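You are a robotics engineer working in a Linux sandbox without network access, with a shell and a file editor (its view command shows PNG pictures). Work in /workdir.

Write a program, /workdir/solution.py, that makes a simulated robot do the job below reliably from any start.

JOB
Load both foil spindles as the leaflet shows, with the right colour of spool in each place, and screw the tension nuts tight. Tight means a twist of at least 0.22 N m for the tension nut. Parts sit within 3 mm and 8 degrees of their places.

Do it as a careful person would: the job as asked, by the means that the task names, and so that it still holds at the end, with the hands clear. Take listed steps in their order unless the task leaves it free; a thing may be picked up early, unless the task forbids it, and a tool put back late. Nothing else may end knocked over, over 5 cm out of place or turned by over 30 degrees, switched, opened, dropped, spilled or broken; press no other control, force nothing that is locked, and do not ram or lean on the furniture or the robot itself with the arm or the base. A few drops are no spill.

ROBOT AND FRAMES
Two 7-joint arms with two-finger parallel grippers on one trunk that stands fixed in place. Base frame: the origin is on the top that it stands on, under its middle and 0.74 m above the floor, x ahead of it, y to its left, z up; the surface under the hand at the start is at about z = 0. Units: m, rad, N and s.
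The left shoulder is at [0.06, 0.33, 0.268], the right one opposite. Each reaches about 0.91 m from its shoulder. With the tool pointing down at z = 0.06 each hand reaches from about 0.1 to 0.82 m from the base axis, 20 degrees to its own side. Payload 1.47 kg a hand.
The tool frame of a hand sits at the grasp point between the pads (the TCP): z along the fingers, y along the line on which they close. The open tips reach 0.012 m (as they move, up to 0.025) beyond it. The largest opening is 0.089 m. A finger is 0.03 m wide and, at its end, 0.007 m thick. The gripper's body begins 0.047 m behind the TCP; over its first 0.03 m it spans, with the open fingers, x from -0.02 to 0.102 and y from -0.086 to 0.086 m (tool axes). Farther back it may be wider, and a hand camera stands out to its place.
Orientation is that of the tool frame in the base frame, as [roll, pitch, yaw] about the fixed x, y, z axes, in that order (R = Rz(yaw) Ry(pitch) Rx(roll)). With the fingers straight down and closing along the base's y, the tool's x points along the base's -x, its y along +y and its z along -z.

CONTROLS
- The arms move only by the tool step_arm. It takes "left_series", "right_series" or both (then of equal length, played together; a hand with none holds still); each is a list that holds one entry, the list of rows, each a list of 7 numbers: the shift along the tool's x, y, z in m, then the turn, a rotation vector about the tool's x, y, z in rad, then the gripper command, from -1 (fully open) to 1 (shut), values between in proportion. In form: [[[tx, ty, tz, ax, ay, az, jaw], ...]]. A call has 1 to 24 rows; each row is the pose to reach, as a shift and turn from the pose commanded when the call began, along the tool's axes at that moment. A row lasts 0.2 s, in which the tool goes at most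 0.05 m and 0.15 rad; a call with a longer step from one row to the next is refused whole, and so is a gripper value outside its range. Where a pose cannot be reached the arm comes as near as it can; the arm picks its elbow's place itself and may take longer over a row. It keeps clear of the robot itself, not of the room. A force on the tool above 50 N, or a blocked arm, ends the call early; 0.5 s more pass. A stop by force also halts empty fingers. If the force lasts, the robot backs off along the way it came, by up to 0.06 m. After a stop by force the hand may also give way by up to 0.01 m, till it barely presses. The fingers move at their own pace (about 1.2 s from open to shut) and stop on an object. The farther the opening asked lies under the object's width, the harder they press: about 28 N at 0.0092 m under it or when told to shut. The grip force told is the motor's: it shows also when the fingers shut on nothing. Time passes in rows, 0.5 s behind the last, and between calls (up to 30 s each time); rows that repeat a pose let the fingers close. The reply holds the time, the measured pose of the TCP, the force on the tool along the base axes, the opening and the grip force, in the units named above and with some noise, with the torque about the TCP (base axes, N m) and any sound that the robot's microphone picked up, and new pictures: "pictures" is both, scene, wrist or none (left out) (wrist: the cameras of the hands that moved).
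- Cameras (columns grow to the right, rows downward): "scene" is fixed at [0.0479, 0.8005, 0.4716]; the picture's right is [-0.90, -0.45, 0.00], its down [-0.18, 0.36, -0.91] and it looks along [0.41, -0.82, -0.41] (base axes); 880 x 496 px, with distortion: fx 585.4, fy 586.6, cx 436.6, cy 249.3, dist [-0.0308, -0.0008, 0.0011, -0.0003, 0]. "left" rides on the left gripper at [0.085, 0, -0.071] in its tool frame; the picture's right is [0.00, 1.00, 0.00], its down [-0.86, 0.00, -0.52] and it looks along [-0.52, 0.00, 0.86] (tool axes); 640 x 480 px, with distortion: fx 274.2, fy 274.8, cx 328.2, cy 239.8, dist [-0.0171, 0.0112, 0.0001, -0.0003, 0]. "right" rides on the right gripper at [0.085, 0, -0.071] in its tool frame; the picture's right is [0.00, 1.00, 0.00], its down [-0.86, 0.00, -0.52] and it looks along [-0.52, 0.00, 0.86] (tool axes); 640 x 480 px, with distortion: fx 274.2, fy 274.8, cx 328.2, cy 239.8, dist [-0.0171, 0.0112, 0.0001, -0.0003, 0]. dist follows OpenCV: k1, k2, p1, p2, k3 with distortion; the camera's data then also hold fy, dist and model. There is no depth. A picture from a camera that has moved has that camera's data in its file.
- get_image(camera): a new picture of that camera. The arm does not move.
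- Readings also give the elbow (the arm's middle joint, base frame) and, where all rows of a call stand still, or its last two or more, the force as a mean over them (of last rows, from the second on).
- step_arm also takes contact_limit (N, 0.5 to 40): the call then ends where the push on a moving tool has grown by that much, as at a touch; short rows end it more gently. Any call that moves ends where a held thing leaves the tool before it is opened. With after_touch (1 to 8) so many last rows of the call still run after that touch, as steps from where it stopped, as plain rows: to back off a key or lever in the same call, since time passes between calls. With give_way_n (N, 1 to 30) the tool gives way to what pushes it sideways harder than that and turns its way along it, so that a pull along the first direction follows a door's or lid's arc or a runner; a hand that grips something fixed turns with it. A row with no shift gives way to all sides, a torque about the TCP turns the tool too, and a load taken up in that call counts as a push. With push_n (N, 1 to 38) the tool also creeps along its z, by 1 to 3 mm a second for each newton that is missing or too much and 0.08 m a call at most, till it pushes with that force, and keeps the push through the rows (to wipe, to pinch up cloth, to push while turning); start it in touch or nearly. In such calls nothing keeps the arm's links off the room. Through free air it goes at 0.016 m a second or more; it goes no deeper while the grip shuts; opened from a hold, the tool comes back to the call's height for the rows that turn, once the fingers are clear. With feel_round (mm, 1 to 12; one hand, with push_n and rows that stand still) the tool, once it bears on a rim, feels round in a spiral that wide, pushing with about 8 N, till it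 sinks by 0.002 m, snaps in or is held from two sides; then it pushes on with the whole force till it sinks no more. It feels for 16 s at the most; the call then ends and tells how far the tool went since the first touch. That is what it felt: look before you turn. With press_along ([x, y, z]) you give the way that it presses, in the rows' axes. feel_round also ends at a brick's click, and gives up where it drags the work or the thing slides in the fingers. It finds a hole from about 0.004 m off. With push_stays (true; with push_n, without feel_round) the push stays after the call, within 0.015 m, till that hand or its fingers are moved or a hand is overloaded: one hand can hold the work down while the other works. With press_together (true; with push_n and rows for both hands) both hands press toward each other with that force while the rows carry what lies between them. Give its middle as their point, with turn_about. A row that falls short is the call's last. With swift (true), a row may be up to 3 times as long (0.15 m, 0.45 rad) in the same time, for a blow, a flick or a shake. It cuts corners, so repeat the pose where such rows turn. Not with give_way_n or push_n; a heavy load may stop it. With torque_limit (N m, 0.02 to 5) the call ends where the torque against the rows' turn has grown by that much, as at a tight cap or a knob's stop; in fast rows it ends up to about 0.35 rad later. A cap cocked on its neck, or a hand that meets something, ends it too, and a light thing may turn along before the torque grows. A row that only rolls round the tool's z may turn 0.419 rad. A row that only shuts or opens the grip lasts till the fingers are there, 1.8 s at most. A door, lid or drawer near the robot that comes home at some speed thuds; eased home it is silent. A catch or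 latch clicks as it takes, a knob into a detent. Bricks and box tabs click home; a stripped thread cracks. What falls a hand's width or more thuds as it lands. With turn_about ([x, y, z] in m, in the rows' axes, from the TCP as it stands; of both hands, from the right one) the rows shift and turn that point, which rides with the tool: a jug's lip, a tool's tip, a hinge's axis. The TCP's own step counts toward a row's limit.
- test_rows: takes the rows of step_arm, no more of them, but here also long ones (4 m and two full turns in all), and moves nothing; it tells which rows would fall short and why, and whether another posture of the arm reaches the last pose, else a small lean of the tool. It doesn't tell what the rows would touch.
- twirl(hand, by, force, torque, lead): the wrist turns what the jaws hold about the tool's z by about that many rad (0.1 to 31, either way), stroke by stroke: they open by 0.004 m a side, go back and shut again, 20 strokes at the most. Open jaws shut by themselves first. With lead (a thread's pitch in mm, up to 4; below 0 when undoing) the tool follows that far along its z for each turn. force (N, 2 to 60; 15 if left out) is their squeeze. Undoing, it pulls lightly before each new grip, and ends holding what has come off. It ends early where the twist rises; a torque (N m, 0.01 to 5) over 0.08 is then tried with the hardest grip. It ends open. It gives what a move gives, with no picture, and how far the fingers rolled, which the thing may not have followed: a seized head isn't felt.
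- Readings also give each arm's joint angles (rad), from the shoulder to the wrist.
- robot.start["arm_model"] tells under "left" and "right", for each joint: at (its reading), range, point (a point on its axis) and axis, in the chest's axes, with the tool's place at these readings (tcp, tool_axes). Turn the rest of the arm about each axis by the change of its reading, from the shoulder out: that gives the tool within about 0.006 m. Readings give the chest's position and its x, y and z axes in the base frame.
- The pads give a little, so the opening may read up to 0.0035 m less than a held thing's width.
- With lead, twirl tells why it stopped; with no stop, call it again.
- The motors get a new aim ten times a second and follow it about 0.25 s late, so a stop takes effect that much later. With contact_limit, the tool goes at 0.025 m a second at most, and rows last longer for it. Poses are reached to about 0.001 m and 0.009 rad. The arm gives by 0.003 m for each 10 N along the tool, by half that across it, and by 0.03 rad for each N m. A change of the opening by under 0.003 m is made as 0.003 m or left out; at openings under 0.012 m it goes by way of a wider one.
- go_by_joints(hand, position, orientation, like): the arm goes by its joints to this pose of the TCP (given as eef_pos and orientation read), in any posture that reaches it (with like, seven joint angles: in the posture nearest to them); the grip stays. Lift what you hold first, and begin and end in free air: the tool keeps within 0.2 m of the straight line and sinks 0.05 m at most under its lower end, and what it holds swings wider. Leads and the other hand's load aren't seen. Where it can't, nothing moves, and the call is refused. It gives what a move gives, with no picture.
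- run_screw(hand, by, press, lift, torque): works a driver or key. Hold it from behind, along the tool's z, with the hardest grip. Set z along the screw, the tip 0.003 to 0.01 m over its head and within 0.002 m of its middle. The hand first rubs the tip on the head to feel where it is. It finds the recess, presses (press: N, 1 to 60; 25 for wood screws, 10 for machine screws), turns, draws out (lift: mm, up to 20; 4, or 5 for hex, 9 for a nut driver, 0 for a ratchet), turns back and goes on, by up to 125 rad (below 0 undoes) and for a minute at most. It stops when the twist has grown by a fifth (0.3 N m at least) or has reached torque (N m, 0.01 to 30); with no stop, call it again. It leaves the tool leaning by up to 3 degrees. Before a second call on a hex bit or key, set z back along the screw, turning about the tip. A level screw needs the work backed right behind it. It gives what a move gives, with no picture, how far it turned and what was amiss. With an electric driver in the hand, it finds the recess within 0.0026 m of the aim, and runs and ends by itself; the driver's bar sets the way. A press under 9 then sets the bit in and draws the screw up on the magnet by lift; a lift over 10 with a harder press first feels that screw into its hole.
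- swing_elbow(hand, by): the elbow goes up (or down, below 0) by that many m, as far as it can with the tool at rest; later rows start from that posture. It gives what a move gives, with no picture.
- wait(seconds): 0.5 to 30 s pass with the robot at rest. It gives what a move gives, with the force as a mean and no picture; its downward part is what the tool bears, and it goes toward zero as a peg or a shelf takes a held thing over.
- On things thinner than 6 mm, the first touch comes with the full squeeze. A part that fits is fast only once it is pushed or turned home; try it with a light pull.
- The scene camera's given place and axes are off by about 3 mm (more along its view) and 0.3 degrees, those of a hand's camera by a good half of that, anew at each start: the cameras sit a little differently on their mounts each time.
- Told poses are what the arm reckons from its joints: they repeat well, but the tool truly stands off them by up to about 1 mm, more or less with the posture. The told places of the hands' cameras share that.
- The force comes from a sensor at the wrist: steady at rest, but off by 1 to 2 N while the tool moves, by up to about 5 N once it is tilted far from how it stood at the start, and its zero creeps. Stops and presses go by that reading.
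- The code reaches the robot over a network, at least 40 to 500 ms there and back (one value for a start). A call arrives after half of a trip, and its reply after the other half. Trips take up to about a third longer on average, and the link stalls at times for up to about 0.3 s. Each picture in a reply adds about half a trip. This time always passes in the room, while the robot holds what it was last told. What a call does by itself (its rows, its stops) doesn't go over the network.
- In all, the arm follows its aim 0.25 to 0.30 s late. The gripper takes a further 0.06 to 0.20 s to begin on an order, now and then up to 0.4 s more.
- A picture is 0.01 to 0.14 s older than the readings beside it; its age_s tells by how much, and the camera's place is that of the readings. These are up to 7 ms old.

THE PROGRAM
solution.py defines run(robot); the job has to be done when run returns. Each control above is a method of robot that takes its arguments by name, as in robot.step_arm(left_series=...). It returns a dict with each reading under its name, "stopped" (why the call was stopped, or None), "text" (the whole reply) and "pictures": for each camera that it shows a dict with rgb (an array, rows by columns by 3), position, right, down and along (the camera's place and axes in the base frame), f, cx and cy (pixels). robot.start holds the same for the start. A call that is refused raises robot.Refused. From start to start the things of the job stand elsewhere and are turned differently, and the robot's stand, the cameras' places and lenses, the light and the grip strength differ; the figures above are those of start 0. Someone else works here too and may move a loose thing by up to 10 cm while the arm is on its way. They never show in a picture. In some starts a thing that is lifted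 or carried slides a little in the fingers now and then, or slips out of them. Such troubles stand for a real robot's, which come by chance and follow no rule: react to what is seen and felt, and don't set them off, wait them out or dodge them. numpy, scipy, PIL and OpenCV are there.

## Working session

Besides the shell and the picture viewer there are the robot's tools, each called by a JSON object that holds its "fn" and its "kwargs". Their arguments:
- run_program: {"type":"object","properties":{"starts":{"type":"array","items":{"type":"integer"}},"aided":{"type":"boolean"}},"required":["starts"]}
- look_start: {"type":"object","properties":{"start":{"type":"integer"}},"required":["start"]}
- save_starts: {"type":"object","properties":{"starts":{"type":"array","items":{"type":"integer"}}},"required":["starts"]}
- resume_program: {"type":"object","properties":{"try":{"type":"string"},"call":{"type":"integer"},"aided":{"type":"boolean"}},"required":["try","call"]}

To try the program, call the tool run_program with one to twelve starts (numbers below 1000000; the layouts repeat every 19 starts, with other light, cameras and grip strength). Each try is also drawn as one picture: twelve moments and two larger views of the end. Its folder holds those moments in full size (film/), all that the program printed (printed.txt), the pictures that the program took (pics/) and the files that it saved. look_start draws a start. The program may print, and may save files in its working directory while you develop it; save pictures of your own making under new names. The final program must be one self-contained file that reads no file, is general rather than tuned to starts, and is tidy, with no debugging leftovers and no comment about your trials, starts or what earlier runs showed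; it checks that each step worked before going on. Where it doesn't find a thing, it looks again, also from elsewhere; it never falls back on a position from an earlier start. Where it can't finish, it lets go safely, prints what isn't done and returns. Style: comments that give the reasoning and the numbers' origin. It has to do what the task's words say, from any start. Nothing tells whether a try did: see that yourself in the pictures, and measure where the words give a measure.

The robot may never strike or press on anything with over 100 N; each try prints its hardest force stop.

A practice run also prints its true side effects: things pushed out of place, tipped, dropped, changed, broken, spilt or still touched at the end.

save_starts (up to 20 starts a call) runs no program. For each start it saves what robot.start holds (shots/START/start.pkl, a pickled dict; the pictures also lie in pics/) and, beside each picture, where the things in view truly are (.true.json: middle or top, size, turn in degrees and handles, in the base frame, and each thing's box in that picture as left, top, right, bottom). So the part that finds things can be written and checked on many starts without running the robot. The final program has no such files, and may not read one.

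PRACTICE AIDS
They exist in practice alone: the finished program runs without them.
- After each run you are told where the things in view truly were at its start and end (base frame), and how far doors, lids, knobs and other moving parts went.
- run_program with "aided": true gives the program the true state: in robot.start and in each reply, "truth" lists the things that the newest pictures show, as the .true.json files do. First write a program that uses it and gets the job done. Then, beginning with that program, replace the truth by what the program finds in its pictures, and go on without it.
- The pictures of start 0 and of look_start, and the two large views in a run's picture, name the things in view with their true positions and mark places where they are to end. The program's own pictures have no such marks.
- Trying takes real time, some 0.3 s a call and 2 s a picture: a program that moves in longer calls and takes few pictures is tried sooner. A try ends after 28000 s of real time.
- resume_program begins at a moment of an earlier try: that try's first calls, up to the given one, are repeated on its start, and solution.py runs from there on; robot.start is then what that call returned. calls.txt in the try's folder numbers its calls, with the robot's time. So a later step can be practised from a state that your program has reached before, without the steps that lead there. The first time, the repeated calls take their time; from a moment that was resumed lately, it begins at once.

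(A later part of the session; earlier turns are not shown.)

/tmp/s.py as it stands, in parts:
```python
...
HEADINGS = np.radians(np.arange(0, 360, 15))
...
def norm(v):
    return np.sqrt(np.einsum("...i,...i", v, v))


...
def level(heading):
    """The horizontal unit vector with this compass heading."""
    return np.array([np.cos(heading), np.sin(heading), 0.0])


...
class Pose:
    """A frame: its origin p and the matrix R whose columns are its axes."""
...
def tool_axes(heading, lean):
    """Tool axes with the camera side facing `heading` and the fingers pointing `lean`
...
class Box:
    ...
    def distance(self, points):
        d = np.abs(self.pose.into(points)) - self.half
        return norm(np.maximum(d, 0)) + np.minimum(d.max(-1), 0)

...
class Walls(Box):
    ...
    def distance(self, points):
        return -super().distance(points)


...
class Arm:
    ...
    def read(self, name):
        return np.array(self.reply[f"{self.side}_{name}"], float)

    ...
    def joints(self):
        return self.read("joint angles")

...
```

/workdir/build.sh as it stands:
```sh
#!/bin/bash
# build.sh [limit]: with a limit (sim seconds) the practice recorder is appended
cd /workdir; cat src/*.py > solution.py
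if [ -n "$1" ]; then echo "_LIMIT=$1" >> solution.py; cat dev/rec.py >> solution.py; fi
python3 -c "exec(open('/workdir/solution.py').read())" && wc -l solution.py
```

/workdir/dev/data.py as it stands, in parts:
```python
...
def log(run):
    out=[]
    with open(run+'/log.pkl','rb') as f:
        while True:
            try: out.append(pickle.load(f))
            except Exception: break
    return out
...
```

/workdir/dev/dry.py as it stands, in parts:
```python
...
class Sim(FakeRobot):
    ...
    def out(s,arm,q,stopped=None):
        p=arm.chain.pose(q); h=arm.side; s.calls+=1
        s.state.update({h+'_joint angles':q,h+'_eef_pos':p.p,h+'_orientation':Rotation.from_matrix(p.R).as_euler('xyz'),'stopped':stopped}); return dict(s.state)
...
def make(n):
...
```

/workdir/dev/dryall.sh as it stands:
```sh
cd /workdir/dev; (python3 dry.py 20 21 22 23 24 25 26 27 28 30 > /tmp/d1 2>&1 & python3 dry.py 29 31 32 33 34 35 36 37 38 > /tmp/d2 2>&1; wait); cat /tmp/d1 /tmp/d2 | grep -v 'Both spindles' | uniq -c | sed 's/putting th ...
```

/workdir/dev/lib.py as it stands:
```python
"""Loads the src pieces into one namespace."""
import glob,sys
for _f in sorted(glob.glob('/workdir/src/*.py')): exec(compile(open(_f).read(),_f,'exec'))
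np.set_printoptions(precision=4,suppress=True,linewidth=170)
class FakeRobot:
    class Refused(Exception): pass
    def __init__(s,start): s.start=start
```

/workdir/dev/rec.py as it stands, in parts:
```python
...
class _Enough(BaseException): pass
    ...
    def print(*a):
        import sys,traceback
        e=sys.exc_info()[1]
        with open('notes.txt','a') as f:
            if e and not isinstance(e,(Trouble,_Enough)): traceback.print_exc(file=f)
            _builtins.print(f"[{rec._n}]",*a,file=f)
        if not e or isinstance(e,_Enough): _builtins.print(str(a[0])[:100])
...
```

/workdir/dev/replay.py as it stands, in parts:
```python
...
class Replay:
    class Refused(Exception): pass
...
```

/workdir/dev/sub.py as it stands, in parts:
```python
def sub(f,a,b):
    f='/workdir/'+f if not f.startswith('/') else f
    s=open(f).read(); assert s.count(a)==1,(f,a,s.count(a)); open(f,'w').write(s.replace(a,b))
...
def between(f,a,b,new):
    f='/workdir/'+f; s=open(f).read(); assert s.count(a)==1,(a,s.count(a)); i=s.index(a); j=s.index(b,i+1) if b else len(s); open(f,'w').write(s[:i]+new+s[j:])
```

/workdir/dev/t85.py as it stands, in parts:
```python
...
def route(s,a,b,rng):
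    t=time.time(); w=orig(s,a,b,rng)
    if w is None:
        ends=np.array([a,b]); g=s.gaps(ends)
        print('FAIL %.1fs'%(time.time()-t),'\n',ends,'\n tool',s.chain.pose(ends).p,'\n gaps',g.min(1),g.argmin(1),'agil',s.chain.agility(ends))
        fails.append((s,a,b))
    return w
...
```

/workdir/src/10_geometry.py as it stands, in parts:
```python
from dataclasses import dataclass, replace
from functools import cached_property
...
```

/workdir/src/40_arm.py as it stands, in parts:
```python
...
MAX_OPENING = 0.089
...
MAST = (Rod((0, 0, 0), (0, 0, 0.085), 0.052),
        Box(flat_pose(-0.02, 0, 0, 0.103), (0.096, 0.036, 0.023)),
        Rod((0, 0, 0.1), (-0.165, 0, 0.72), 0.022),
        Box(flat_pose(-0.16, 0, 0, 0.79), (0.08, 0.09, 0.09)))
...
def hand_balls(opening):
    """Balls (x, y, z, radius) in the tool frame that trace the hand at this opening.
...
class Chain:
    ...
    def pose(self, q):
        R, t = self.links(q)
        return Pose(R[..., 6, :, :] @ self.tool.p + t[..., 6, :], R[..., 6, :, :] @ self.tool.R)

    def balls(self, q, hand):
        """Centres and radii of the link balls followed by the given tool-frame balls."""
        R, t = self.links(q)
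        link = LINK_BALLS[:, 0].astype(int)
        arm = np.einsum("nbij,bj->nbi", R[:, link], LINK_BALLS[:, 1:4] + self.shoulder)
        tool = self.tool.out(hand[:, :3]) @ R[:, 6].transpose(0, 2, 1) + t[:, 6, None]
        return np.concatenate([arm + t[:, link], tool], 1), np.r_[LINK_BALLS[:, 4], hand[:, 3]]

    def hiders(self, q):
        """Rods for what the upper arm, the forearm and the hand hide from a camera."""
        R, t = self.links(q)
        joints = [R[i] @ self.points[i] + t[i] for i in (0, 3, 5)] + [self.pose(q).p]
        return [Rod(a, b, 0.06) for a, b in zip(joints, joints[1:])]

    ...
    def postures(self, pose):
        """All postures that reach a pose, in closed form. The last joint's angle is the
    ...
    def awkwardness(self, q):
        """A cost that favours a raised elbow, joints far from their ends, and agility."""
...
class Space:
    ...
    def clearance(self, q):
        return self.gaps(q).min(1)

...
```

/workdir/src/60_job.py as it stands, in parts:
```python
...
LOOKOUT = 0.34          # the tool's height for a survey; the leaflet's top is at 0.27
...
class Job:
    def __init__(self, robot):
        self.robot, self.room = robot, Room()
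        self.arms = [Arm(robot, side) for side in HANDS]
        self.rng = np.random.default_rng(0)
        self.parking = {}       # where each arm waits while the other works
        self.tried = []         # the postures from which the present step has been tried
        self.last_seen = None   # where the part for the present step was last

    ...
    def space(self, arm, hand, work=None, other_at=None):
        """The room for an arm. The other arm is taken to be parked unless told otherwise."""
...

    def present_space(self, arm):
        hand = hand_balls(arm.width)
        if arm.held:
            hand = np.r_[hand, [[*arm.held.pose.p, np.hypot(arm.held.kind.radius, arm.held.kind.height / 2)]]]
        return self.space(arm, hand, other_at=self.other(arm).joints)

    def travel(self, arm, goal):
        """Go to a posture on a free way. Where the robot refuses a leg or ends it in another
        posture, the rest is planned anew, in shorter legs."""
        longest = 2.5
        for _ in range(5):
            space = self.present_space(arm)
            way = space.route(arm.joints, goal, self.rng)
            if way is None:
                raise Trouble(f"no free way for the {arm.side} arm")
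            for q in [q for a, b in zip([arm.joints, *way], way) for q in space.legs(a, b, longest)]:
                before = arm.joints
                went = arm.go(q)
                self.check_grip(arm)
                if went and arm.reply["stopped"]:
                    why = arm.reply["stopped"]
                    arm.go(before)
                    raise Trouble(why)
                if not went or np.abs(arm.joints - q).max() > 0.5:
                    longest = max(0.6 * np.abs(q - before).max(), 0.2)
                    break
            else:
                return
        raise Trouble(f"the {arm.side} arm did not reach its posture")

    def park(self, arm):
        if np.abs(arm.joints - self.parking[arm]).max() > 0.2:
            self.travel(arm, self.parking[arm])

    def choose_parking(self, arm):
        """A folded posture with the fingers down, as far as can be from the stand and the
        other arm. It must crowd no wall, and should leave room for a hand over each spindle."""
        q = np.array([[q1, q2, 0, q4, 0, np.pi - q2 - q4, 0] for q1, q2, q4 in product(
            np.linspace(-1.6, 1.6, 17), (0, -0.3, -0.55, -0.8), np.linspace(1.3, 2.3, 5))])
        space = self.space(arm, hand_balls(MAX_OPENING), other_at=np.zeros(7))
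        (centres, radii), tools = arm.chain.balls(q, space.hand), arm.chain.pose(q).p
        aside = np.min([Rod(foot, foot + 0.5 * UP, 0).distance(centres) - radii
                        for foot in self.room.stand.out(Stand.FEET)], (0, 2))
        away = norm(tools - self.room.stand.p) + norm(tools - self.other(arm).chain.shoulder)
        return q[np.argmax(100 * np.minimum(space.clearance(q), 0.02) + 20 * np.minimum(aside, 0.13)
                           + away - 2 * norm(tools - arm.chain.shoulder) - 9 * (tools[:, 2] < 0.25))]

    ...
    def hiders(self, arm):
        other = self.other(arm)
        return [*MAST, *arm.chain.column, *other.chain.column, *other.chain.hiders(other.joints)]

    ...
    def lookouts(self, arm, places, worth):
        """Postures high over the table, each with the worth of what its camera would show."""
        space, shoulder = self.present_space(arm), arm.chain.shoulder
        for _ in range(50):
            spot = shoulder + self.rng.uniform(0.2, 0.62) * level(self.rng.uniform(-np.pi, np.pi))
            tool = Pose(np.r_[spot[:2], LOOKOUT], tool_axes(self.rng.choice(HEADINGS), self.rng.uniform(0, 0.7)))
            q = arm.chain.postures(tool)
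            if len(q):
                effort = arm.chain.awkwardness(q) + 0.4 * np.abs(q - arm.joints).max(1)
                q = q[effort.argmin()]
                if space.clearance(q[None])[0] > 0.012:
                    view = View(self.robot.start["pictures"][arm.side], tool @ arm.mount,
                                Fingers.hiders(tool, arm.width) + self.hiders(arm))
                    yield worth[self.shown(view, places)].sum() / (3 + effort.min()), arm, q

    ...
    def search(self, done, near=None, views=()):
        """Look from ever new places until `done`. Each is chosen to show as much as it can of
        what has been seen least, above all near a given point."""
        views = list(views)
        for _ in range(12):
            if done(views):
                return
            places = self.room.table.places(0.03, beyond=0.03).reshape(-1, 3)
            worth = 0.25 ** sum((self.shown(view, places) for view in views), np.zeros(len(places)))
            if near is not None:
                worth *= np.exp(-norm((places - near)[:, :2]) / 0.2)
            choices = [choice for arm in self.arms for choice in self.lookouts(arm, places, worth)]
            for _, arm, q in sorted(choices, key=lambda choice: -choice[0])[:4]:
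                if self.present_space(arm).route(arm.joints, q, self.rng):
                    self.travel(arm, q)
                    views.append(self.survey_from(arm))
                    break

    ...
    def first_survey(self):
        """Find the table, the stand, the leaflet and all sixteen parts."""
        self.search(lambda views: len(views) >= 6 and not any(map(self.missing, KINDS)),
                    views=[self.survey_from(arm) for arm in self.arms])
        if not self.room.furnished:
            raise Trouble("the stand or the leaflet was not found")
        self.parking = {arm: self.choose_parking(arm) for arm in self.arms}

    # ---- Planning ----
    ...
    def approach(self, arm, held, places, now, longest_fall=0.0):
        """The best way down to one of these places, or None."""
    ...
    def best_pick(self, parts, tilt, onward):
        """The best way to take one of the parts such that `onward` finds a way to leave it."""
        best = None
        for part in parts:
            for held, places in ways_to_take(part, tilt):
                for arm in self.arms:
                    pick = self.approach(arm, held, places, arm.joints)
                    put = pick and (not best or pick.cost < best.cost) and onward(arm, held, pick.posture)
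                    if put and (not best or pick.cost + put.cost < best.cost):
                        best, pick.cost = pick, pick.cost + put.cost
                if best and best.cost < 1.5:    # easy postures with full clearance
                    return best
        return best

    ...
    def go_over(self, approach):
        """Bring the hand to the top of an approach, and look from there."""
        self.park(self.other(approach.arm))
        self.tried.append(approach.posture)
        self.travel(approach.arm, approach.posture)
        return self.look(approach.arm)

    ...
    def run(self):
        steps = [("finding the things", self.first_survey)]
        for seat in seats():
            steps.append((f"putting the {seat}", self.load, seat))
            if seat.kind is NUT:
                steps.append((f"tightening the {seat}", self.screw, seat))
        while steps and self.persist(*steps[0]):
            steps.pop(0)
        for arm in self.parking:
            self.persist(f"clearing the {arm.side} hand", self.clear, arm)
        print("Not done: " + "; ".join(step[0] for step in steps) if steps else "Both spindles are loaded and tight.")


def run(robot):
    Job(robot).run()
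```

View /workdir/runs/028_start183799/film.png

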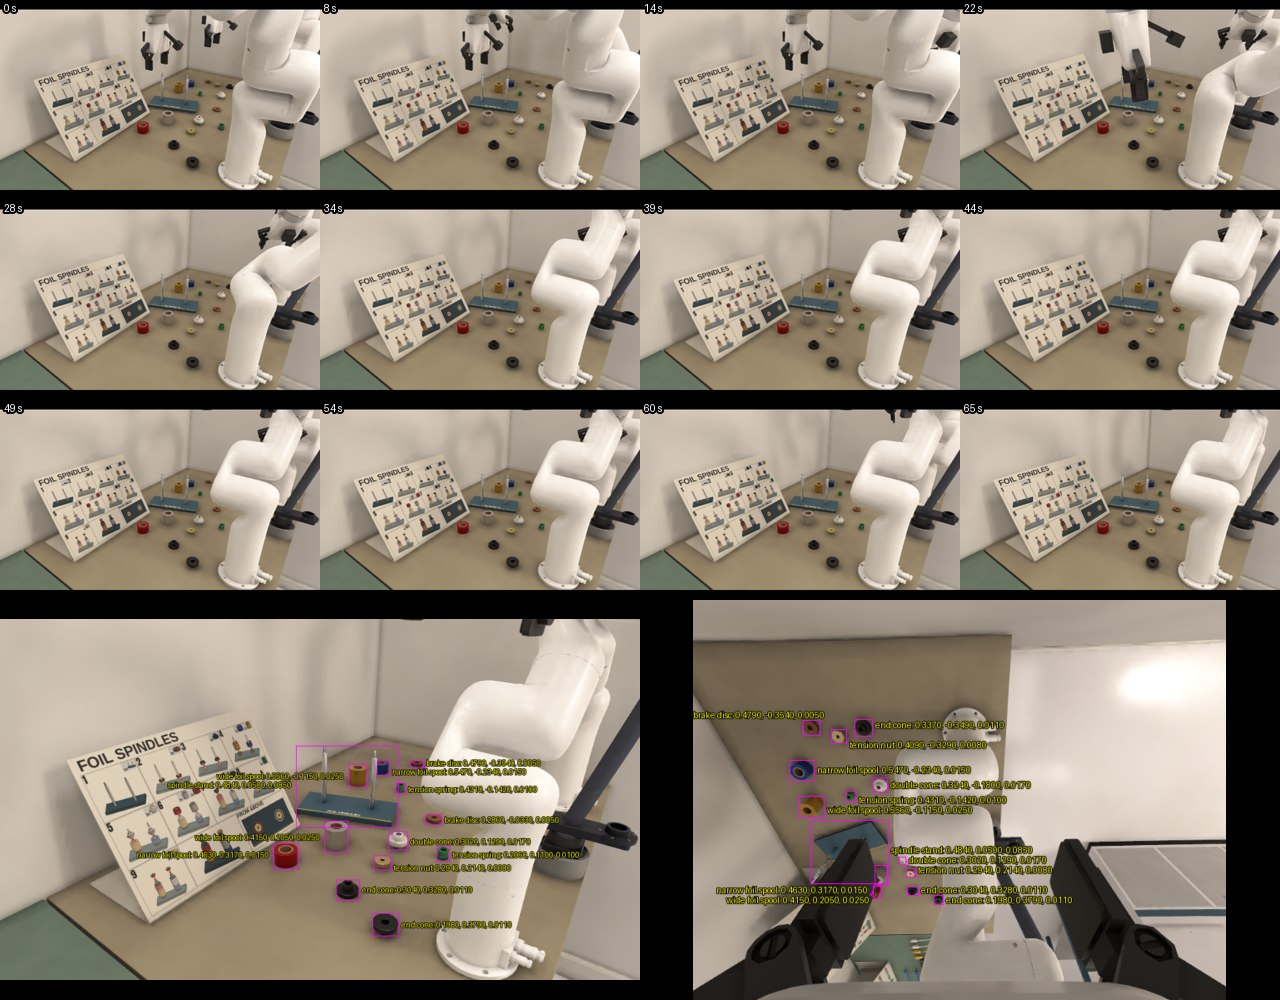

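```bash
cd /workdir && cat dev/rec.py && ./build.sh 75
```

```text
import pickle as _pickle, builtins as _builtins
class _Rec:
    """Practice only: records every call and reply."""
    def __init__(s,robot):
        s._r=robot; s.start=robot.start; s.Refused=robot.Refused; s._f=open('log.pkl','wb'); s._n=-1; s._put('start',{},robot.start)
    def _put(s,name,kw,r):
        r=dict(r); s._n+=1; s._t=r.get('time_s',0)
        if r.get('pictures'): r['pictures']={c:{**{k:v for k,v in p.items() if k!='rgb'},'sum':int(p['rgb'].astype('int64').sum())} for c,p in r['pictures'].items()}
        _pickle.dump((name,kw,r),s._f); s._f.flush()
    def __getattr__(s,name):
        def f(**kw):
            if s._t>_LIMIT: raise _Enough()
            try: r=getattr(s._r,name)(**kw)
            except s.Refused as e: s._put(name,kw,{'refused':str(e)}); raise
            s._put(name,kw,r); return r
        return f
class _Enough(BaseException): pass
_run=run
def run(robot):
    global print
    rec=_Rec(robot)
    def print(*a):
        import sys,traceback
        e=sys.exc_info()[1]
        with open('notes.txt','a') as f:
            if e and not isinstance(e,(Trouble,_Enough)): traceback.print_exc(file=f)
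            _builtins.print(f"[{rec._n}]",*a,file=f)
        if not e or isinstance(e,_Enough): _builtins.print(str(a[0])[:100])
    try: _run(rec)
    except _Enough: print('cut off')
1982 solution.py
```

{"fn": "run_program", "kwargs": {"starts": [183799], "aided": true}}

```text
start 183799: the program ran to its end; ended at 68 s after 218 calls; force stops 0; side effects: none; picture: runs/029_start183799/film.png
truly, at the start (base frame, m): 
truly, at the end (base frame, m): spindle stand middle [0.484, 0.05, 0.085], turned -161.0 degrees; brake disc middle [0.286, -0.033, 0.005], turned 70.0 degrees; end cone middle [0.304, 0.328, 0.011], turned 124.0 degrees; wide foil spool middle [0.556, -0.115, 0.025], turned 66.0 degrees; double cone middle [0.302, 0.129, 0.017], turned 132.0 degrees; narrow foil spool middle [0.463, 0.317, 0.015], turned -135.0 degrees; end cone middle [0.198, 0.379, 0.011], turned -121.0 degrees; tension spring middle [0.206, 0.11, 0.01], turned 88.0 degrees; brake disc middle [0.479, -0.354, 0.005], turned 10.0 degrees; end cone middle [0.337, -0.349, 0.011], turned 24.0 degrees; narrow foil spool middle [0.547, -0.234, 0.015], turned -28.0 degrees; double cone middle [0.324, -0.18, 0.017], turned 39.0 degrees; wide foil spool middle [0.415, 0.205, 0.025], turned 106.0 degrees; tension spring middle [0.431, -0.142, 0.01], turned 172.0 degrees; tension nut middle [0.294, 0.214, 0.008], turned -30.0 degrees; tension nut middle [0.409, -0.329, 0.008], turned -173.0 degrees
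Not done: putting the brake disc on the left spindle; putting the brake disc on the right spindle; p
```

```bash
cd /workdir && ./build.sh >/dev/null; cd dev && python3 - <<'E' 2>&1 | cut -c1-420 | head -80
import lib,numpy as np
from data import *
L=log('/workdir/runs/029_start183799')
from collections import Counter
for n,(name,kw,r) in enumerate(L[:24]):
    if name=='go_by_joints':
        h=kw['hand']
        print(n,h,np.round(kw['like'],2),np.round(kw['position'],3))
        if 'refused' in r: print('    REFUSED',r['refused'])
        else: print('    got ',np.round(r[h+'_joint angles'],2),r['stopped'],r[h+'_elbow'])
print(Counter(r['refused'] for _,_,r in L if 'refused' in r))
E
```

```text
1 right [ 0.7   0.14 -0.18  1.54 -0.25  1.62 -0.16] [ 0.505 -0.148  0.346]
    got  [ 0.69  0.14 -0.18  1.54 -0.25  1.63 -0.16] None [0.137, -0.2789, 0.5511]
2 right [ 0.48  0.59 -0.11  0.96 -0.41  1.93  2.13] [ 0.596 -0.22   0.34 ]
    got  [ 0.49  0.58 -0.13  0.97 -0.41  1.92  2.12] None [0.244, -0.2399, 0.4841]
4 right [ 0.95  0.23 -0.02  1.19 -0.6   2.43  2.15] [ 0.359 -0.136  0.472]
    got  [ 0.93  0.22  0.    1.2  -0.61  2.43  2.16] None [0.1291, -0.238, 0.543]
5 right [ 1.56  0.26  0.25  1.41 -0.42  1.81  2.31] [0.06  0.149 0.34 ]
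    got  [ 1.53  0.26  0.29  1.41 -0.42  1.81  2.31] None [0.0508, -0.2048, 0.5381]
7 right [ 1.46 -0.19  0.2   1.95 -0.25  1.98  2.67] [ 0.098 -0.054  0.34 ]
    got  [ 1.41 -0.2   0.24  1.96 -0.25  1.97  2.66] None [0.046, -0.3371, 0.5649]
9 left [-0.21 -0.84 -0.47  2.28 -0.31  1.77 -2.91] [0.184 0.531 0.34 ]
    got  [-0.18 -0.85 -0.48  2.28 -0.32  1.78 -2.89] None [-0.1312, 0.3198, 0.4959]
11 left [-0.48 -0.82 -0.7   1.31  0.05  2.11 -2.7 ] [0.002 0.557 0.614]
    got  [-0.53 -0.78 -0.72  1.31  0.09  2.12 -2.75] None [-0.112, 0.2682, 0.5031]
12 left [-1.01 -0.72 -0.8   1.61 -0.03  2.11 -1.15] [-0.091  0.537  0.496]
    got  [-0.99 -0.74 -0.79  1.62 -0.04  2.11 -1.12] None [-0.0651, 0.2081, 0.509]
13 left [-1.55 -0.62 -0.89  1.91 -0.1   2.11  0.4 ] [-0.156  0.429  0.381]
    REFUSED it found no way there; nothing moved
14 left [-1.17 -0.66 -0.45  1.43  0.17  1.95 -0.38] [0.014 0.563 0.625]
    got  [-1.13 -0.66 -0.45  1.43  0.14  1.95 -0.35] None [-0.0209, 0.2089, 0.5279]
15 left [-1.44 -0.63 -0.2   1.51  0.24  2.   -0.01] [0.073 0.551 0.603]
    got  [-1.38 -0.64 -0.22  1.51  0.21  2.    0.02] None [0.0242, 0.2022, 0.5341]
16 left [-1.6  -0.8   0.    2.05  0.    1.89  0.  ] [0.054 0.533 0.444]
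    REFUSED it found no way there; nothing moved
17 left [-1.44 -0.68 -0.14  1.68  0.13  1.97 -0.  ] [0.075 0.549 0.552]
    got  [-1.4  -0.68 -0.15  1.68  0.12  1.97  0.02] None [0.0272, 0.1889, 0.5281]
18 left [-1.51 -0.72 -0.05  1.84  0.06  1.95 -0.02] [0.072 0.543 0.501]
    REFUSED it found no way there; nothing moved
19 left [-1.5  -0.74 -0.08  1.86  0.06  1.93  0.01] [0.066 0.543 0.499]
    REFUSED it found no way there; nothing moved
20 left [-1.5  -0.74 -0.08  1.86  0.06  1.93  0.01] [0.066 0.543 0.499]
    REFUSED it found no way there; nothing moved
21 left [-1.6  -0.8   0.    2.05  0.    1.89  0.  ] [0.054 0.533 0.444]
    REFUSED it found no way there; nothing moved
22 left [-1.5  -0.74 -0.08  1.86  0.06  1.93  0.01] [0.066 0.543 0.499]
    REFUSED it found no way there; nothing moved
23 left [-1.5  -0.74 -0.08  1.86  0.06  1.93  0.01] [0.066 0.543 0.499]
    REFUSED it found no way there; nothing moved
Counter({'it found no way there; nothing moved': 200})
```

```bash
cd /workdir/dev && cat > t86.py <<'E'
import lib,numpy as np
from lib import *
from data import *
L=log('/workdir/runs/029_start183799')
st=L[0][2]; job=Job(FakeRobot(st)); l,r=job.arms
qr=np.array(L[10][2]['right_joint angles'])
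hb=hand_balls(MAX_OPENING)
cr,rr=r.chain.balls(qr[None],hb)
print(l.chain.shoulder,r.chain.shoulder, r.chain.pose(qr))
for n in range(9,20):
    name,kw,rep=L[n]
    if name!='go_by_joints': continue
    q=np.array(kw['like']); c,rad=l.chain.balls(q[None],hb)
    d=norm(c[0][:,None]-cr[0][None])-rad[:,None]-rr[None]
    i,j=np.unravel_index(d.argmin(),d.shape)
    m=np.min([s.distance(c[0]) for s in MAST],0)-rad
    print(n,'refused' in rep,'arm gap %.3f'%d.min(),i,j,c[0][i],cr[0][j],'mast %.3f'%m.min(),m.argmin())
E
python3 t86.py
```

```text
[0.0601 0.3299 0.2678] [ 0.0601 -0.3301  0.2678] Pose(p=array([ 0.0984, -0.054 ,  0.34  ]), R=array([[ 0.3928, -0.8659,  0.3098],
       [-0.6814, -0.5003, -0.5343],
       [ 0.6176, -0.0012, -0.7865]]))
9 False arm gap 0.108 5 14 [-0.1028  0.2727  0.5153] [0.0187 0.0835 0.5425] mast 0.183 5
11 False arm gap 0.079 5 14 [-0.0851  0.25    0.52  ] [0.0187 0.0835 0.5425] mast 0.131 7
12 False arm gap 0.016 5 14 [-0.0151  0.2133  0.5358] [0.0187 0.0835 0.5425] mast 0.077 7
13 True arm gap -0.028 6 14 [-0.0149  0.1569  0.5034] [0.0187 0.0835 0.5425] mast 0.065 7
14 False arm gap 0.006 5 14 [0.0327 0.2063 0.5417] [0.0187 0.0835 0.5425] mast 0.051 7
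15 False arm gap 0.004 6 14 [-0.017   0.1998  0.5289] [0.0187 0.0835 0.5425] mast 0.074 7
16 True arm gap -0.040 6 14 [0.0152 0.1546 0.5092] [0.0187 0.0835 0.5425] mast 0.106 6
17 False arm gap -0.005 6 14 [-0.0149  0.1894  0.5241] [0.0187 0.0835 0.5425] mast 0.080 7
18 True arm gap -0.019 6 14 [-0.0024  0.1774  0.5206] [0.0187 0.0835 0.5425] mast 0.094 7
19 True arm gap -0.023 6 14 [-0.0055  0.1717  0.5162] [0.0187 0.0835 0.5425] mast 0.090 7
```

```bash
cd /workdir && cat dev/sub.py && cat dev/t72.py && python3 - <<'E'
p='/workdir/src/60_job.py'; s=open(p).read()
old='''    def park(self, arm):
        if np.abs(arm.joints - self.parking[arm]).max() > 0.2:
            self.travel(arm, self.parking[arm])
'''
new='''    def park(self, arm):
        """Take an arm aside. Where the other arm may be in its place or way, that one goes first."""
        goal, other = self.parking[arm], self.other(arm)
        if np.abs(arm.joints - goal).max() < 0.2:
            return
        if self.present_space(arm).clearance(goal[None])[0] > 0:
            with suppress(Trouble):
                self.travel(arm, goal)
                return
        self.travel(other, self.parking[other])
        self.travel(arm, goal)
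'''
assert old in s; open(p,'w').write(s.replace(old,new))
p='/workdir/src/10_geometry.py'; s=open(p).read()
s=s.replace("from dataclasses import","from contextlib import suppress\nfrom dataclasses import",1); open(p,'w').write(s)
E
ls runs/028_start489083/film
```

```text
def sub(f,a,b):
    f='/workdir/'+f if not f.startswith('/') else f
    s=open(f).read(); assert s.count(a)==1,(f,a,s.count(a)); open(f,'w').write(s.replace(a,b))
G,T,V,F,A,C,H,J=['src/%s.py'%n for n in '10_geometry 20_things 30_view 35_find 40_arm 50_control 55_holds 60_job'.split()]
def between(f,a,b,new):
    f='/workdir/'+f; s=open(f).read(); assert s.count(a)==1,(a,s.count(a)); i=s.index(a); j=s.index(b,i+1) if b else len(s); open(f,'w').write(s[:i]+new+s[j:])
from nolog import *
import sys
run=sys.argv[1]; vs=list(views_of(run))[-int(sys.argv[2]):][:int(sys.argv[3])]
ims=[]
for v in vs:
    print(v.name,v.tool.p.round(3),'lean %.0f'%np.degrees(np.arcsin(v.tool.R[2,0])))
    ims.append(overlay(v,[],(178,140,478,400),1,v.name))
sheet(ims,6)
00_0s.png
01_34s.png
02_58s.png
03_94s.png
04_133s.png
05_171s.png
06_244s.png
07_309s.png
08_434s.png
09_602s.png
10_674s.png
11_754s.png
```

```bash
cd /workdir && cat > dev/ends.py <<'E'
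"""Contact sheet of the stand in the last film frame of each run."""
import glob,sys,cv2,json,re,numpy as np
runs=sorted(glob.glob('/workdir/runs/%s_start*'%sys.argv[1])); ims=[]
for r in runs:
    im=cv2.imread(sorted(glob.glob(r+'/film/*.png'))[-1]); im=cv2.resize(im,(660,372),interpolation=cv2.INTER_AREA)
    cv2.putText(im,r.split('start')[-1],(5,22),0,0.8,(0,0,255),2); ims.append(im)
while len(ims)%3: ims.append(0*ims[0])
cv2.imwrite('/workdir/dev/a.png',np.vstack([np.hstack(ims[i:i+3]) for i in range(0,len(ims),3)]))
E
python3 dev/ends.py 028
```

```text
(no output)
```

View /workdir/dev/a.png

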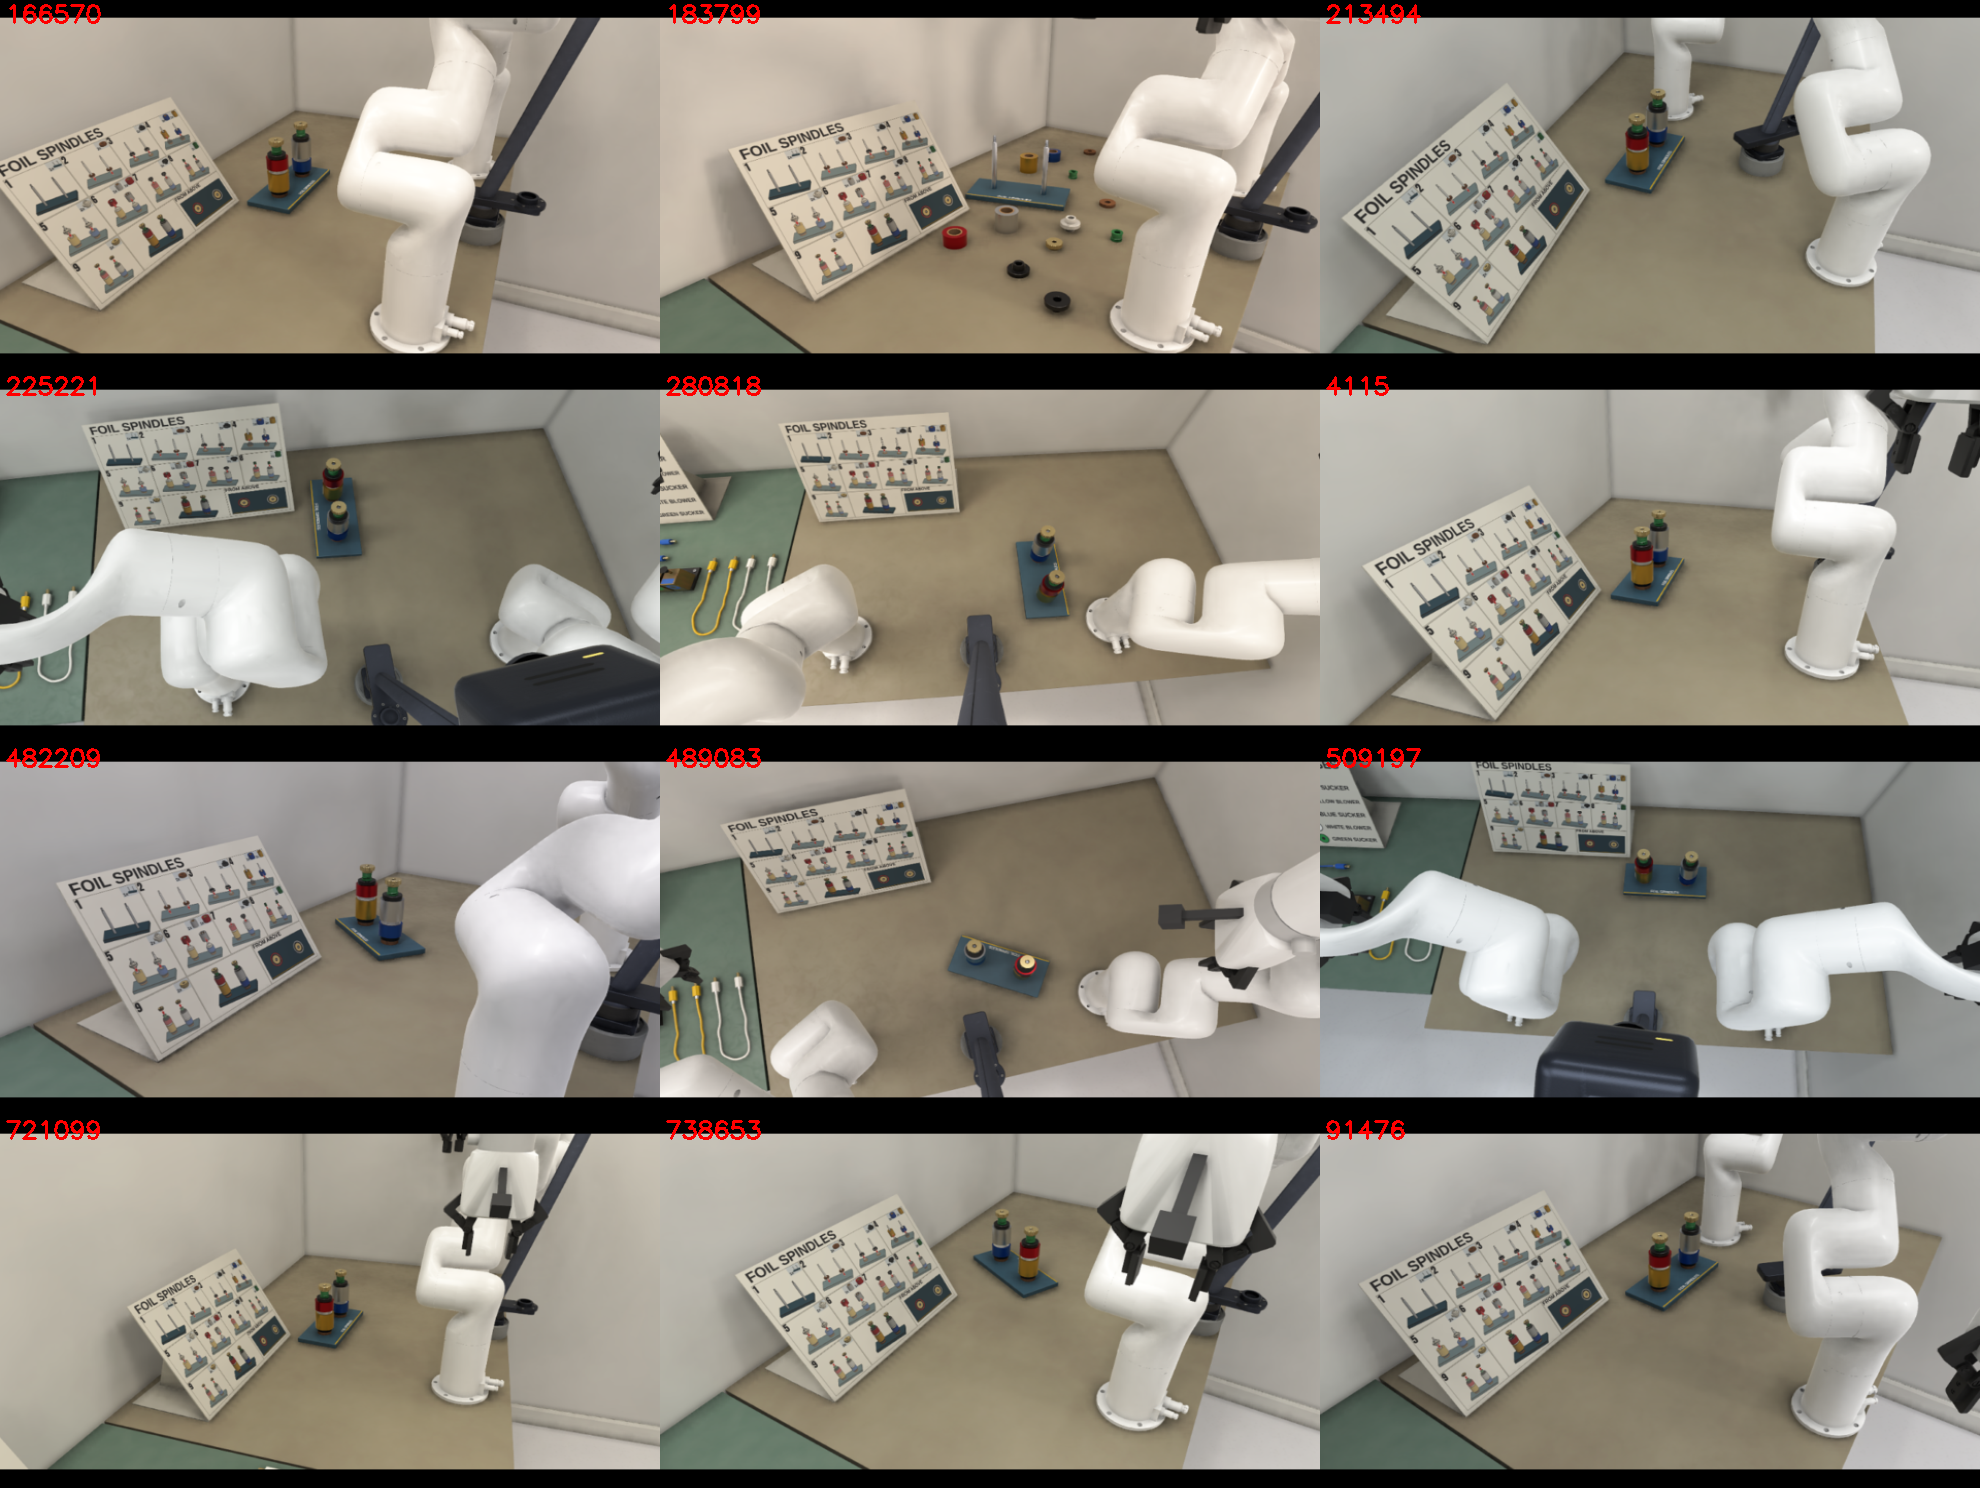

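```bash
cd /workdir/dev && cat > t87.py <<'E'
from dry import *
import sys
from collections import Counter
hb=hand_balls(MAX_OPENING)
orig=Sim.go_by_joints
def gbj(s,hand,position,orientation,like):
    arm=s.job.arms[hand=='right']; o=s.job.other(arm)
    c,r=arm.chain.balls(np.linspace(arm.joints,like,12)[1:],hb); co,ro=o.chain.balls(o.joints[None],hb)
    if (norm(c[:,:,None]-co[0])-r[:,None]-ro).min()<-0.01: raise s.Refused()
    return orig(s,hand,position,orientation,like)
Sim.go_by_joints=gbj
C=Counter(); t0=time.time()
for n in map(int,sys.argv[1:]):
    sim,job=make(n); rng=job.rng=np.random.default_rng(n)
    job.parking={a:job.choose_parking(a) for a in job.arms}
    print(n,[round(float(job.space(a,hb).clearance(job.parking[a][None])[0]),3) for a in job.arms],flush=True)
    t0=time.time()
    while time.time()-t0<45:
        for arm in rng.permutation(job.arms):
            sp=job.present_space(arm); o=job.other(arm)
            for _ in range(400):
                spot=arm.chain.shoulder+rng.uniform(0.2,0.62)*level(rng.uniform(-np.pi,np.pi))
                if norm((spot-o.chain.shoulder)[:2])>0.4: continue
                tool=Pose(np.r_[spot[:2],LOOKOUT],tool_axes(rng.choice(HEADINGS),rng.uniform(0,0.7)))
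                q=arm.chain.postures(tool)
                if not len(q): continue
                q=q[(arm.chain.awkwardness(q)+0.4*np.abs(q-arm.joints).max(1)).argmin()]
                if sp.clearance(q[None])[0]>0.012: arm.reply=sim.out(arm,q); arm.aim=arm.pose; break
        crowd=tuple(bool(job.present_space(a).clearance(job.parking[a][None])[0]<0) for a in job.arms)
        arm=job.arms[rng.integers(2)]
        for k in range(4):
            try: job.park(arm); break
            except Trouble as e: pass
        else: k='stuck'
        C[sum(crowd),k]+=1
        for a in job.arms: a.reply=sim.out(a,job.parking[a]); a.aim=a.pose
print(C)
E
(timeout 570 python3 t87.py 20 21 22 23 24 25 26 27 28 30 > /tmp/e1 2>&1 & timeout 570 python3 t87.py 29 31 32 33 34 35 36 37 38 > /tmp/e2 2>&1; wait); cat /tmp/e1 /tmp/e2 | cut -c1-200 | head -60
```

```text
20 [0.034, 0.029]
21 [0.028, 0.033]
22 [0.02, 0.041]
23 [0.027, 0.041]
24 [0.038, 0.02]
25 [0.027, 0.038]
26 [0.027, 0.038]
27 [0.02, 0.038]
28 [0.03, 0.026]
30 [0.03, 0.027]
Counter({(0, 0): 432, (1, 0): 20, (1, 'stuck'): 2, (0, 'stuck'): 2, (0, 2): 1})
29 [0.034, 0.041]
31 [0.035, 0.027]
32 [0.02, 0.038]
33 [0.033, 0.029]
34 [0.02, 0.037]
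35 [0.028, 0.033]
36 [0.027, 0.041]
37 [0.031, 0.026]
38 [0.027, 0.038]
Counter({(0, 0): 360, (1, 0): 17, (0, 'stuck'): 3, (2, 0): 1, (1, 'stuck'): 1})
```

```bash
cd /workdir/dev && python3 - <<'E'
s=open('t87.py').read()
s=s.replace("        else: k='stuck'\n","""        else:
            k='stuck'; print(' stuck',arm.side,msgs,[a.joints.round(2) for a in job.arms],[a.pose.p.round(2) for a in job.arms],'alone',[job.space(a,hb).route(a.joints,job.parking[a],rng) is not None for a in job.arms],flush=True)
""").replace("except Trouble as e: pass","except Trouble as e: msgs=str(e)")
open('t87.py','w').write(s)
E
(timeout 570 python3 t87.py 20 21 22 23 24 25 26 27 28 > /tmp/e1 2>&1 & timeout 570 python3 t87.py 29 31 32 33 34 35 36 37  > /tmp/e2 2>&1; wait); cat /tmp/e1 /tmp/e2 | grep -v '^[0-9]' | sed 's/array//g' | cut -c1-330 | head -60
```

```text
 stuck left no free way for the right arm [([ 2.26, -0.51, -0.9 ,  1.97, -0.36,  1.58, -2.73]), ([ 1.51, -0.61,  0.13,  2.51,  0.06,  0.62,  0.03])] [([ 0.23, -0.01,  0.34]), ([0.03, 0.1 , 0.34])] alone [True, True]
 stuck left no free way for the left arm [([ 1.68,  0.09,  0.75,  1.7 , -0.58,  1.75,  2.19]), ([ 1.4 , -0.8 ,  0.  ,  1.3 ,  0.  ,  2.64,  0.  ])] [([-0.16, -0.05,  0.34]), ([ 0.06, -0.33,  0.6 ])] alone [False, True]
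 stuck left no free way for the right arm [([ 0.96, -0.35, -0.03,  2.35,  0.13,  0.48, -0.21]), ([ 1.11, -0.37,  0.49,  2.09,  0.18,  1.22, -0.03])] [([ 0.35, -0.08,  0.34]), ([0.01, 0.09, 0.34])] alone [True, True]
 stuck left no free way for the left arm [([ 2.3 ,  0.15,  0.14,  1.57, -0.44,  1.72,  2.19]), ([-1.6 , -0.8 ,  0.  ,  2.3 ,  0.  ,  1.64,  0.  ])] [([-0.21, -0.04,  0.34]), ([ 0.05, -0.57,  0.36])] alone [False, True]
Counter({(0, 0): 363, (1, 0): 20, (1, 'stuck'): 2, (0, 'stuck'): 2, (0, 2): 1})
 stuck left no free way for the left arm [([ 1.92, -0.13,  0.56,  1.96, -0.62,  1.41,  1.83]), ([-1.6 , -0.8 ,  0.  ,  2.3 ,  0.  ,  1.64,  0.  ])] [([-0.19, -0.04,  0.34]), ([ 0.05, -0.57,  0.36])] alone [False, True]
 stuck left no free way for the left arm [([ 1.8 , -0.23,  0.56,  2.04, -0.54,  1.33,  1.71]), ([-1.2 , -0.8 ,  0.  ,  2.3 ,  0.  ,  1.64,  0.  ])] [([-0.16, -0.04,  0.34]), ([ 0.15, -0.55,  0.36])] alone [False, True]
 stuck left no free way for the left arm [([ 2.38,  0.1 ,  0.02,  1.67, -0.49,  1.42,  1.71]), ([ 1.2 , -0.8 ,  0.  ,  1.3 ,  0.  ,  2.64,  0.  ])] [([-0.24, -0.09,  0.34]), ([ 0.06, -0.33,  0.6 ])] alone [False, True]
 stuck left no free way for the right arm [([ 0.55, -0.31,  0.34,  2.06,  0.55,  1.48, -1.83]), ([ 1.42, -0.58,  0.17,  2.33,  0.02,  1.09,  0.27])] [([ 0.2 , -0.04,  0.34]), ([0.05, 0.05, 0.34])] alone [True, True]
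Counter({(0, 0): 319, (1, 0): 16, (0, 'stuck'): 3, (2, 0): 1, (1, 'stuck'): 1})
```

```bash
cd /workdir/dev && python3 - <<'E'
from sub import *
sub(G,"from contextlib import suppress\n","")
between(J,"    def park(self, arm):","    def choose_parking",'''    def parked(self, arm):
        return np.abs(arm.joints - self.parking[arm]).max() < 0.2

    def park(self, arm):
        if not self.parked(arm):
            self.travel(arm, self.parking[arm])

    def reach_out(self, arm, posture):
        """Only one arm is out at a time, so neither can fence the other in."""
        self.park(self.other(arm))
        self.travel(arm, posture)

''')
sub(J,"        self.parking = {}       # where each arm waits while the other works\n","        self.parking = {arm: arm.joints for arm in self.arms}   # where each waits while the other works\n")
sub(J,"    def present_space(self, arm):\n","    def travel_space(self, arm, other_at=None):\n")
sub(J,"return self.space(arm, hand, other_at=self.other(arm).joints)","return self.space(arm, hand, other_at=other_at)")
sub(J,"            space = self.present_space(arm)\n","            space = self.travel_space(arm, self.other(arm).joints)\n")
sub(J,"space, shoulder = self.present_space(arm), arm.chain.shoulder","space, shoulder = self.travel_space(arm), arm.chain.shoulder")
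sub(J,"""                if self.present_space(arm).route(arm.joints, q, self.rng):
                    self.travel(arm, q)
""","""                if self.travel_space(arm).route(arm.joints, q, self.rng):
                    self.reach_out(arm, q)
""")
sub(J,"*other.chain.hiders(other.joints)]","*other.chain.hiders(self.parking[other])]")
sub(J,"""        self.park(self.other(approach.arm))
        self.tried.append(approach.posture)
        self.travel(approach.arm, approach.posture)
""","""        self.tried.append(approach.posture)
        self.reach_out(approach.arm, approach.posture)
""")
sub(J,'''        """Find the table, the stand, the leaflet and all sixteen parts."""
''','''        """Find the table, the stand, the leaflet and all sixteen parts, then make room to work."""
''')
sub(J,"""        self.parking = {arm: self.choose_parking(arm) for arm in self.arms}
""","""        for arm in sorted(self.arms, key=self.parked):      # the arm that is out goes first
            self.parking[arm] = self.choose_parking(arm)
            self.park(arm)
""")
sub(J,"        for arm in self.parking:\n","        for arm in self.arms:\n")
E
cd ..; grep -n present_space src/*; ./build.sh; timeout 560 bash dev/dryall.sh 2>&1 | cut -c1-150 | grep -v '==' | head -40
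```

```text
1959 solution.py
 1 r l-43/2.1 l l-43/2.4 lrl r58/2.4 lll r-43/4.0 lll N2.1r N2.2 | cpu 39 sim 636 calls 300
 1 r l58/1.7 rrrrrrrrrrrrl N2.2r N2.3 | cpu 27 sim 633 calls 307
 1  l40/1.6 rlllrllllr r-43/1.1 rrr N5.1r N2.4 | cpu 28 sim 653 calls 315
 1  l58/1.5  r40/1.8 r r40/1.8 rr r20/1.3 rrrrrrrr N2.5r N2.1 | cpu 27 sim 585 calls 278
 1  l40/1.5  r40/1.6 rrrrrllllllll N2.2l N2.2 | cpu 23 sim 603 calls 292
 1 rlrrrrrrlllrrll N2.5r N2.2 | cpu 18 sim 634 calls 303
 1  l40/1.5  r-43/2.2 rllrl l58/1.3 lllr r58/1.1 rr N2.4r N2.2 | cpu 26 sim 635 calls 306
 1 r r58/1.7 rrrrrrrrrrrrr N2.3r N2.2 | cpu 19 sim 585 calls 281
 5 silver spool right: no silver spool is to be seen
 1 Not done: silver spool right spindle; putting the end cone on the left spindle; putting the end cone on the right spindle; putting the tension spri
 1 rrr r58/1.7 rrrrl | cpu 12 sim 277 calls 135
 1 lrl r58/1.7 lllllllllrr N2.2r N2.2 | cpu 23 sim 639 calls 309
 2 tension spring right: no free way for the left arm
 1  r49/2.1  r-43/3.5 r r49/4.1  r-30/1.2  r-30/2.3 rrrrr r-30/0.9 r l58/3.2  l58/5.2  r58/5.9 l N2.2 r-30/1.1  N2.7 | cpu 80 sim 678 calls 327
 1 rrlllrrrlllllll N2.2r N2.2 | cpu 20 sim 601 calls 286
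 1 r r58/1.5 r r58/1.5 rrrrrrrrrrr N2.2r N2.1 | cpu 23 sim 580 calls 282
 1 rrr l40/3.2 lr r-43/0.9 llllllll N2.2l N2.3 | cpu 24 sim 607 calls 292
 1 rrrrrrrrlllrlrr N2.1 r0/1.0  N3.0 | cpu 17 sim 588 calls 280
 1 llllrrrrlllllrr N2.2r N2.3 | cpu 22 sim 625 calls 304
 1 ll r40/1.7  l40/2.0 lr l-43/0.7 r l0/1.2 rrrrrr N4.8 r-30/1.2  N2.4 | cpu 26 sim 646 calls 311
 1 l l-43/2.2 lllrll l0/0.5 llllll N2.3r N2.2 | cpu 27 sim 629 calls 308
 1 lrllrrrrrllrrrl N2.2r N2.2 | cpu 21 sim 636 calls 305
```

```bash
cd /workdir/dev && python3 - <<'E' 2>&1 | tail -20
from dry import *
hb=hand_balls(MAX_OPENING)
for n in range(20,39):
    sim,job=make(n)
    print(n,[round(float(job.travel_space(a).clearance(job.choose_parking(a)[None])[0]),3) for a in job.arms],[round(float(job.travel_space(a).clearance(a.joints[None])[0]),3) for a in job.arms],[a.pose.p.round(2) for a in job.arms])
E
```

```text
20 [0.034, 0.029] [0.065, 0.079] [array([0.46, 0.45, 0.28]), array([ 0.39, -0.04,  0.33])]
21 [0.028, 0.033] [0.082, 0.081] [array([0.42, 0.18, 0.29]), array([ 0.35, -0.17,  0.34])]
22 [0.02, 0.041] [0.026, 0.099] [array([0.46, 0.08, 0.28]), array([ 0.41, -0.28,  0.32])]
23 [0.027, 0.041] [0.059, 0.068] [array([0.39, 0.06, 0.28]), array([ 0.38, -0.27,  0.35])]
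24 [0.038, 0.02] [0.074, 0.027] [array([0.4 , 0.5 , 0.36]), array([0.46, 0.02, 0.34])]
25 [0.027, 0.038] [0.068, 0.036] [array([0.39, 0.07, 0.32]), array([ 0.35, -0.3 ,  0.32])]
26 [0.027, 0.038] [0.051, 0.075] [array([0.49, 0.04, 0.36]), array([ 0.38, -0.26,  0.36])]
27 [0.02, 0.038] [0.028, 0.078] [array([0.38, 0.07, 0.32]), array([ 0.39, -0.25,  0.29])]
28 [0.03, 0.026] [0.085, 0.004] [array([0.39, 0.25, 0.29]), array([ 0.43, -0.16,  0.25])]
29 [0.034, 0.041] [0.059, 0.058] [array([0.37, 0.13, 0.33]), array([ 0.35, -0.17,  0.32])]
30 [0.03, 0.027] [0.038, 0.073] [array([0.38, 0.26, 0.31]), array([ 0.46, -0.05,  0.28])]
31 [0.035, 0.027] [0.082, 0.068] [array([0.35, 0.18, 0.34]), array([ 0.49, -0.09,  0.28])]
32 [0.02, 0.038] [0.02, 0.073] [array([0.38, 0.08, 0.33]), array([ 0.4 , -0.23,  0.3 ])]
33 [0.033, 0.029] [-0.011, 0.08] [array([0.38, 0.26, 0.35]), array([ 0.39, -0.07,  0.33])]
34 [0.02, 0.037] [0.021, 0.096] [array([0.5 , 0.06, 0.35]), array([ 0.38, -0.27,  0.35])]
35 [0.028, 0.033] [0.058, 0.083] [array([0.41, 0.22, 0.31]), array([ 0.37, -0.11,  0.3 ])]
36 [0.027, 0.041] [0.059, 0.044] [array([0.44, 0.14, 0.27]), array([ 0.4 , -0.29,  0.33])]
37 [0.031, 0.026] [0.074, 0.079] [array([0.42, 0.47, 0.31]), array([0.5 , 0.02, 0.29])]
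38 [0.027, 0.038] [0.028, 0.083] [array([0.43, 0.18, 0.3 ]), array([ 0.44, -0.15,  0.27])]
```

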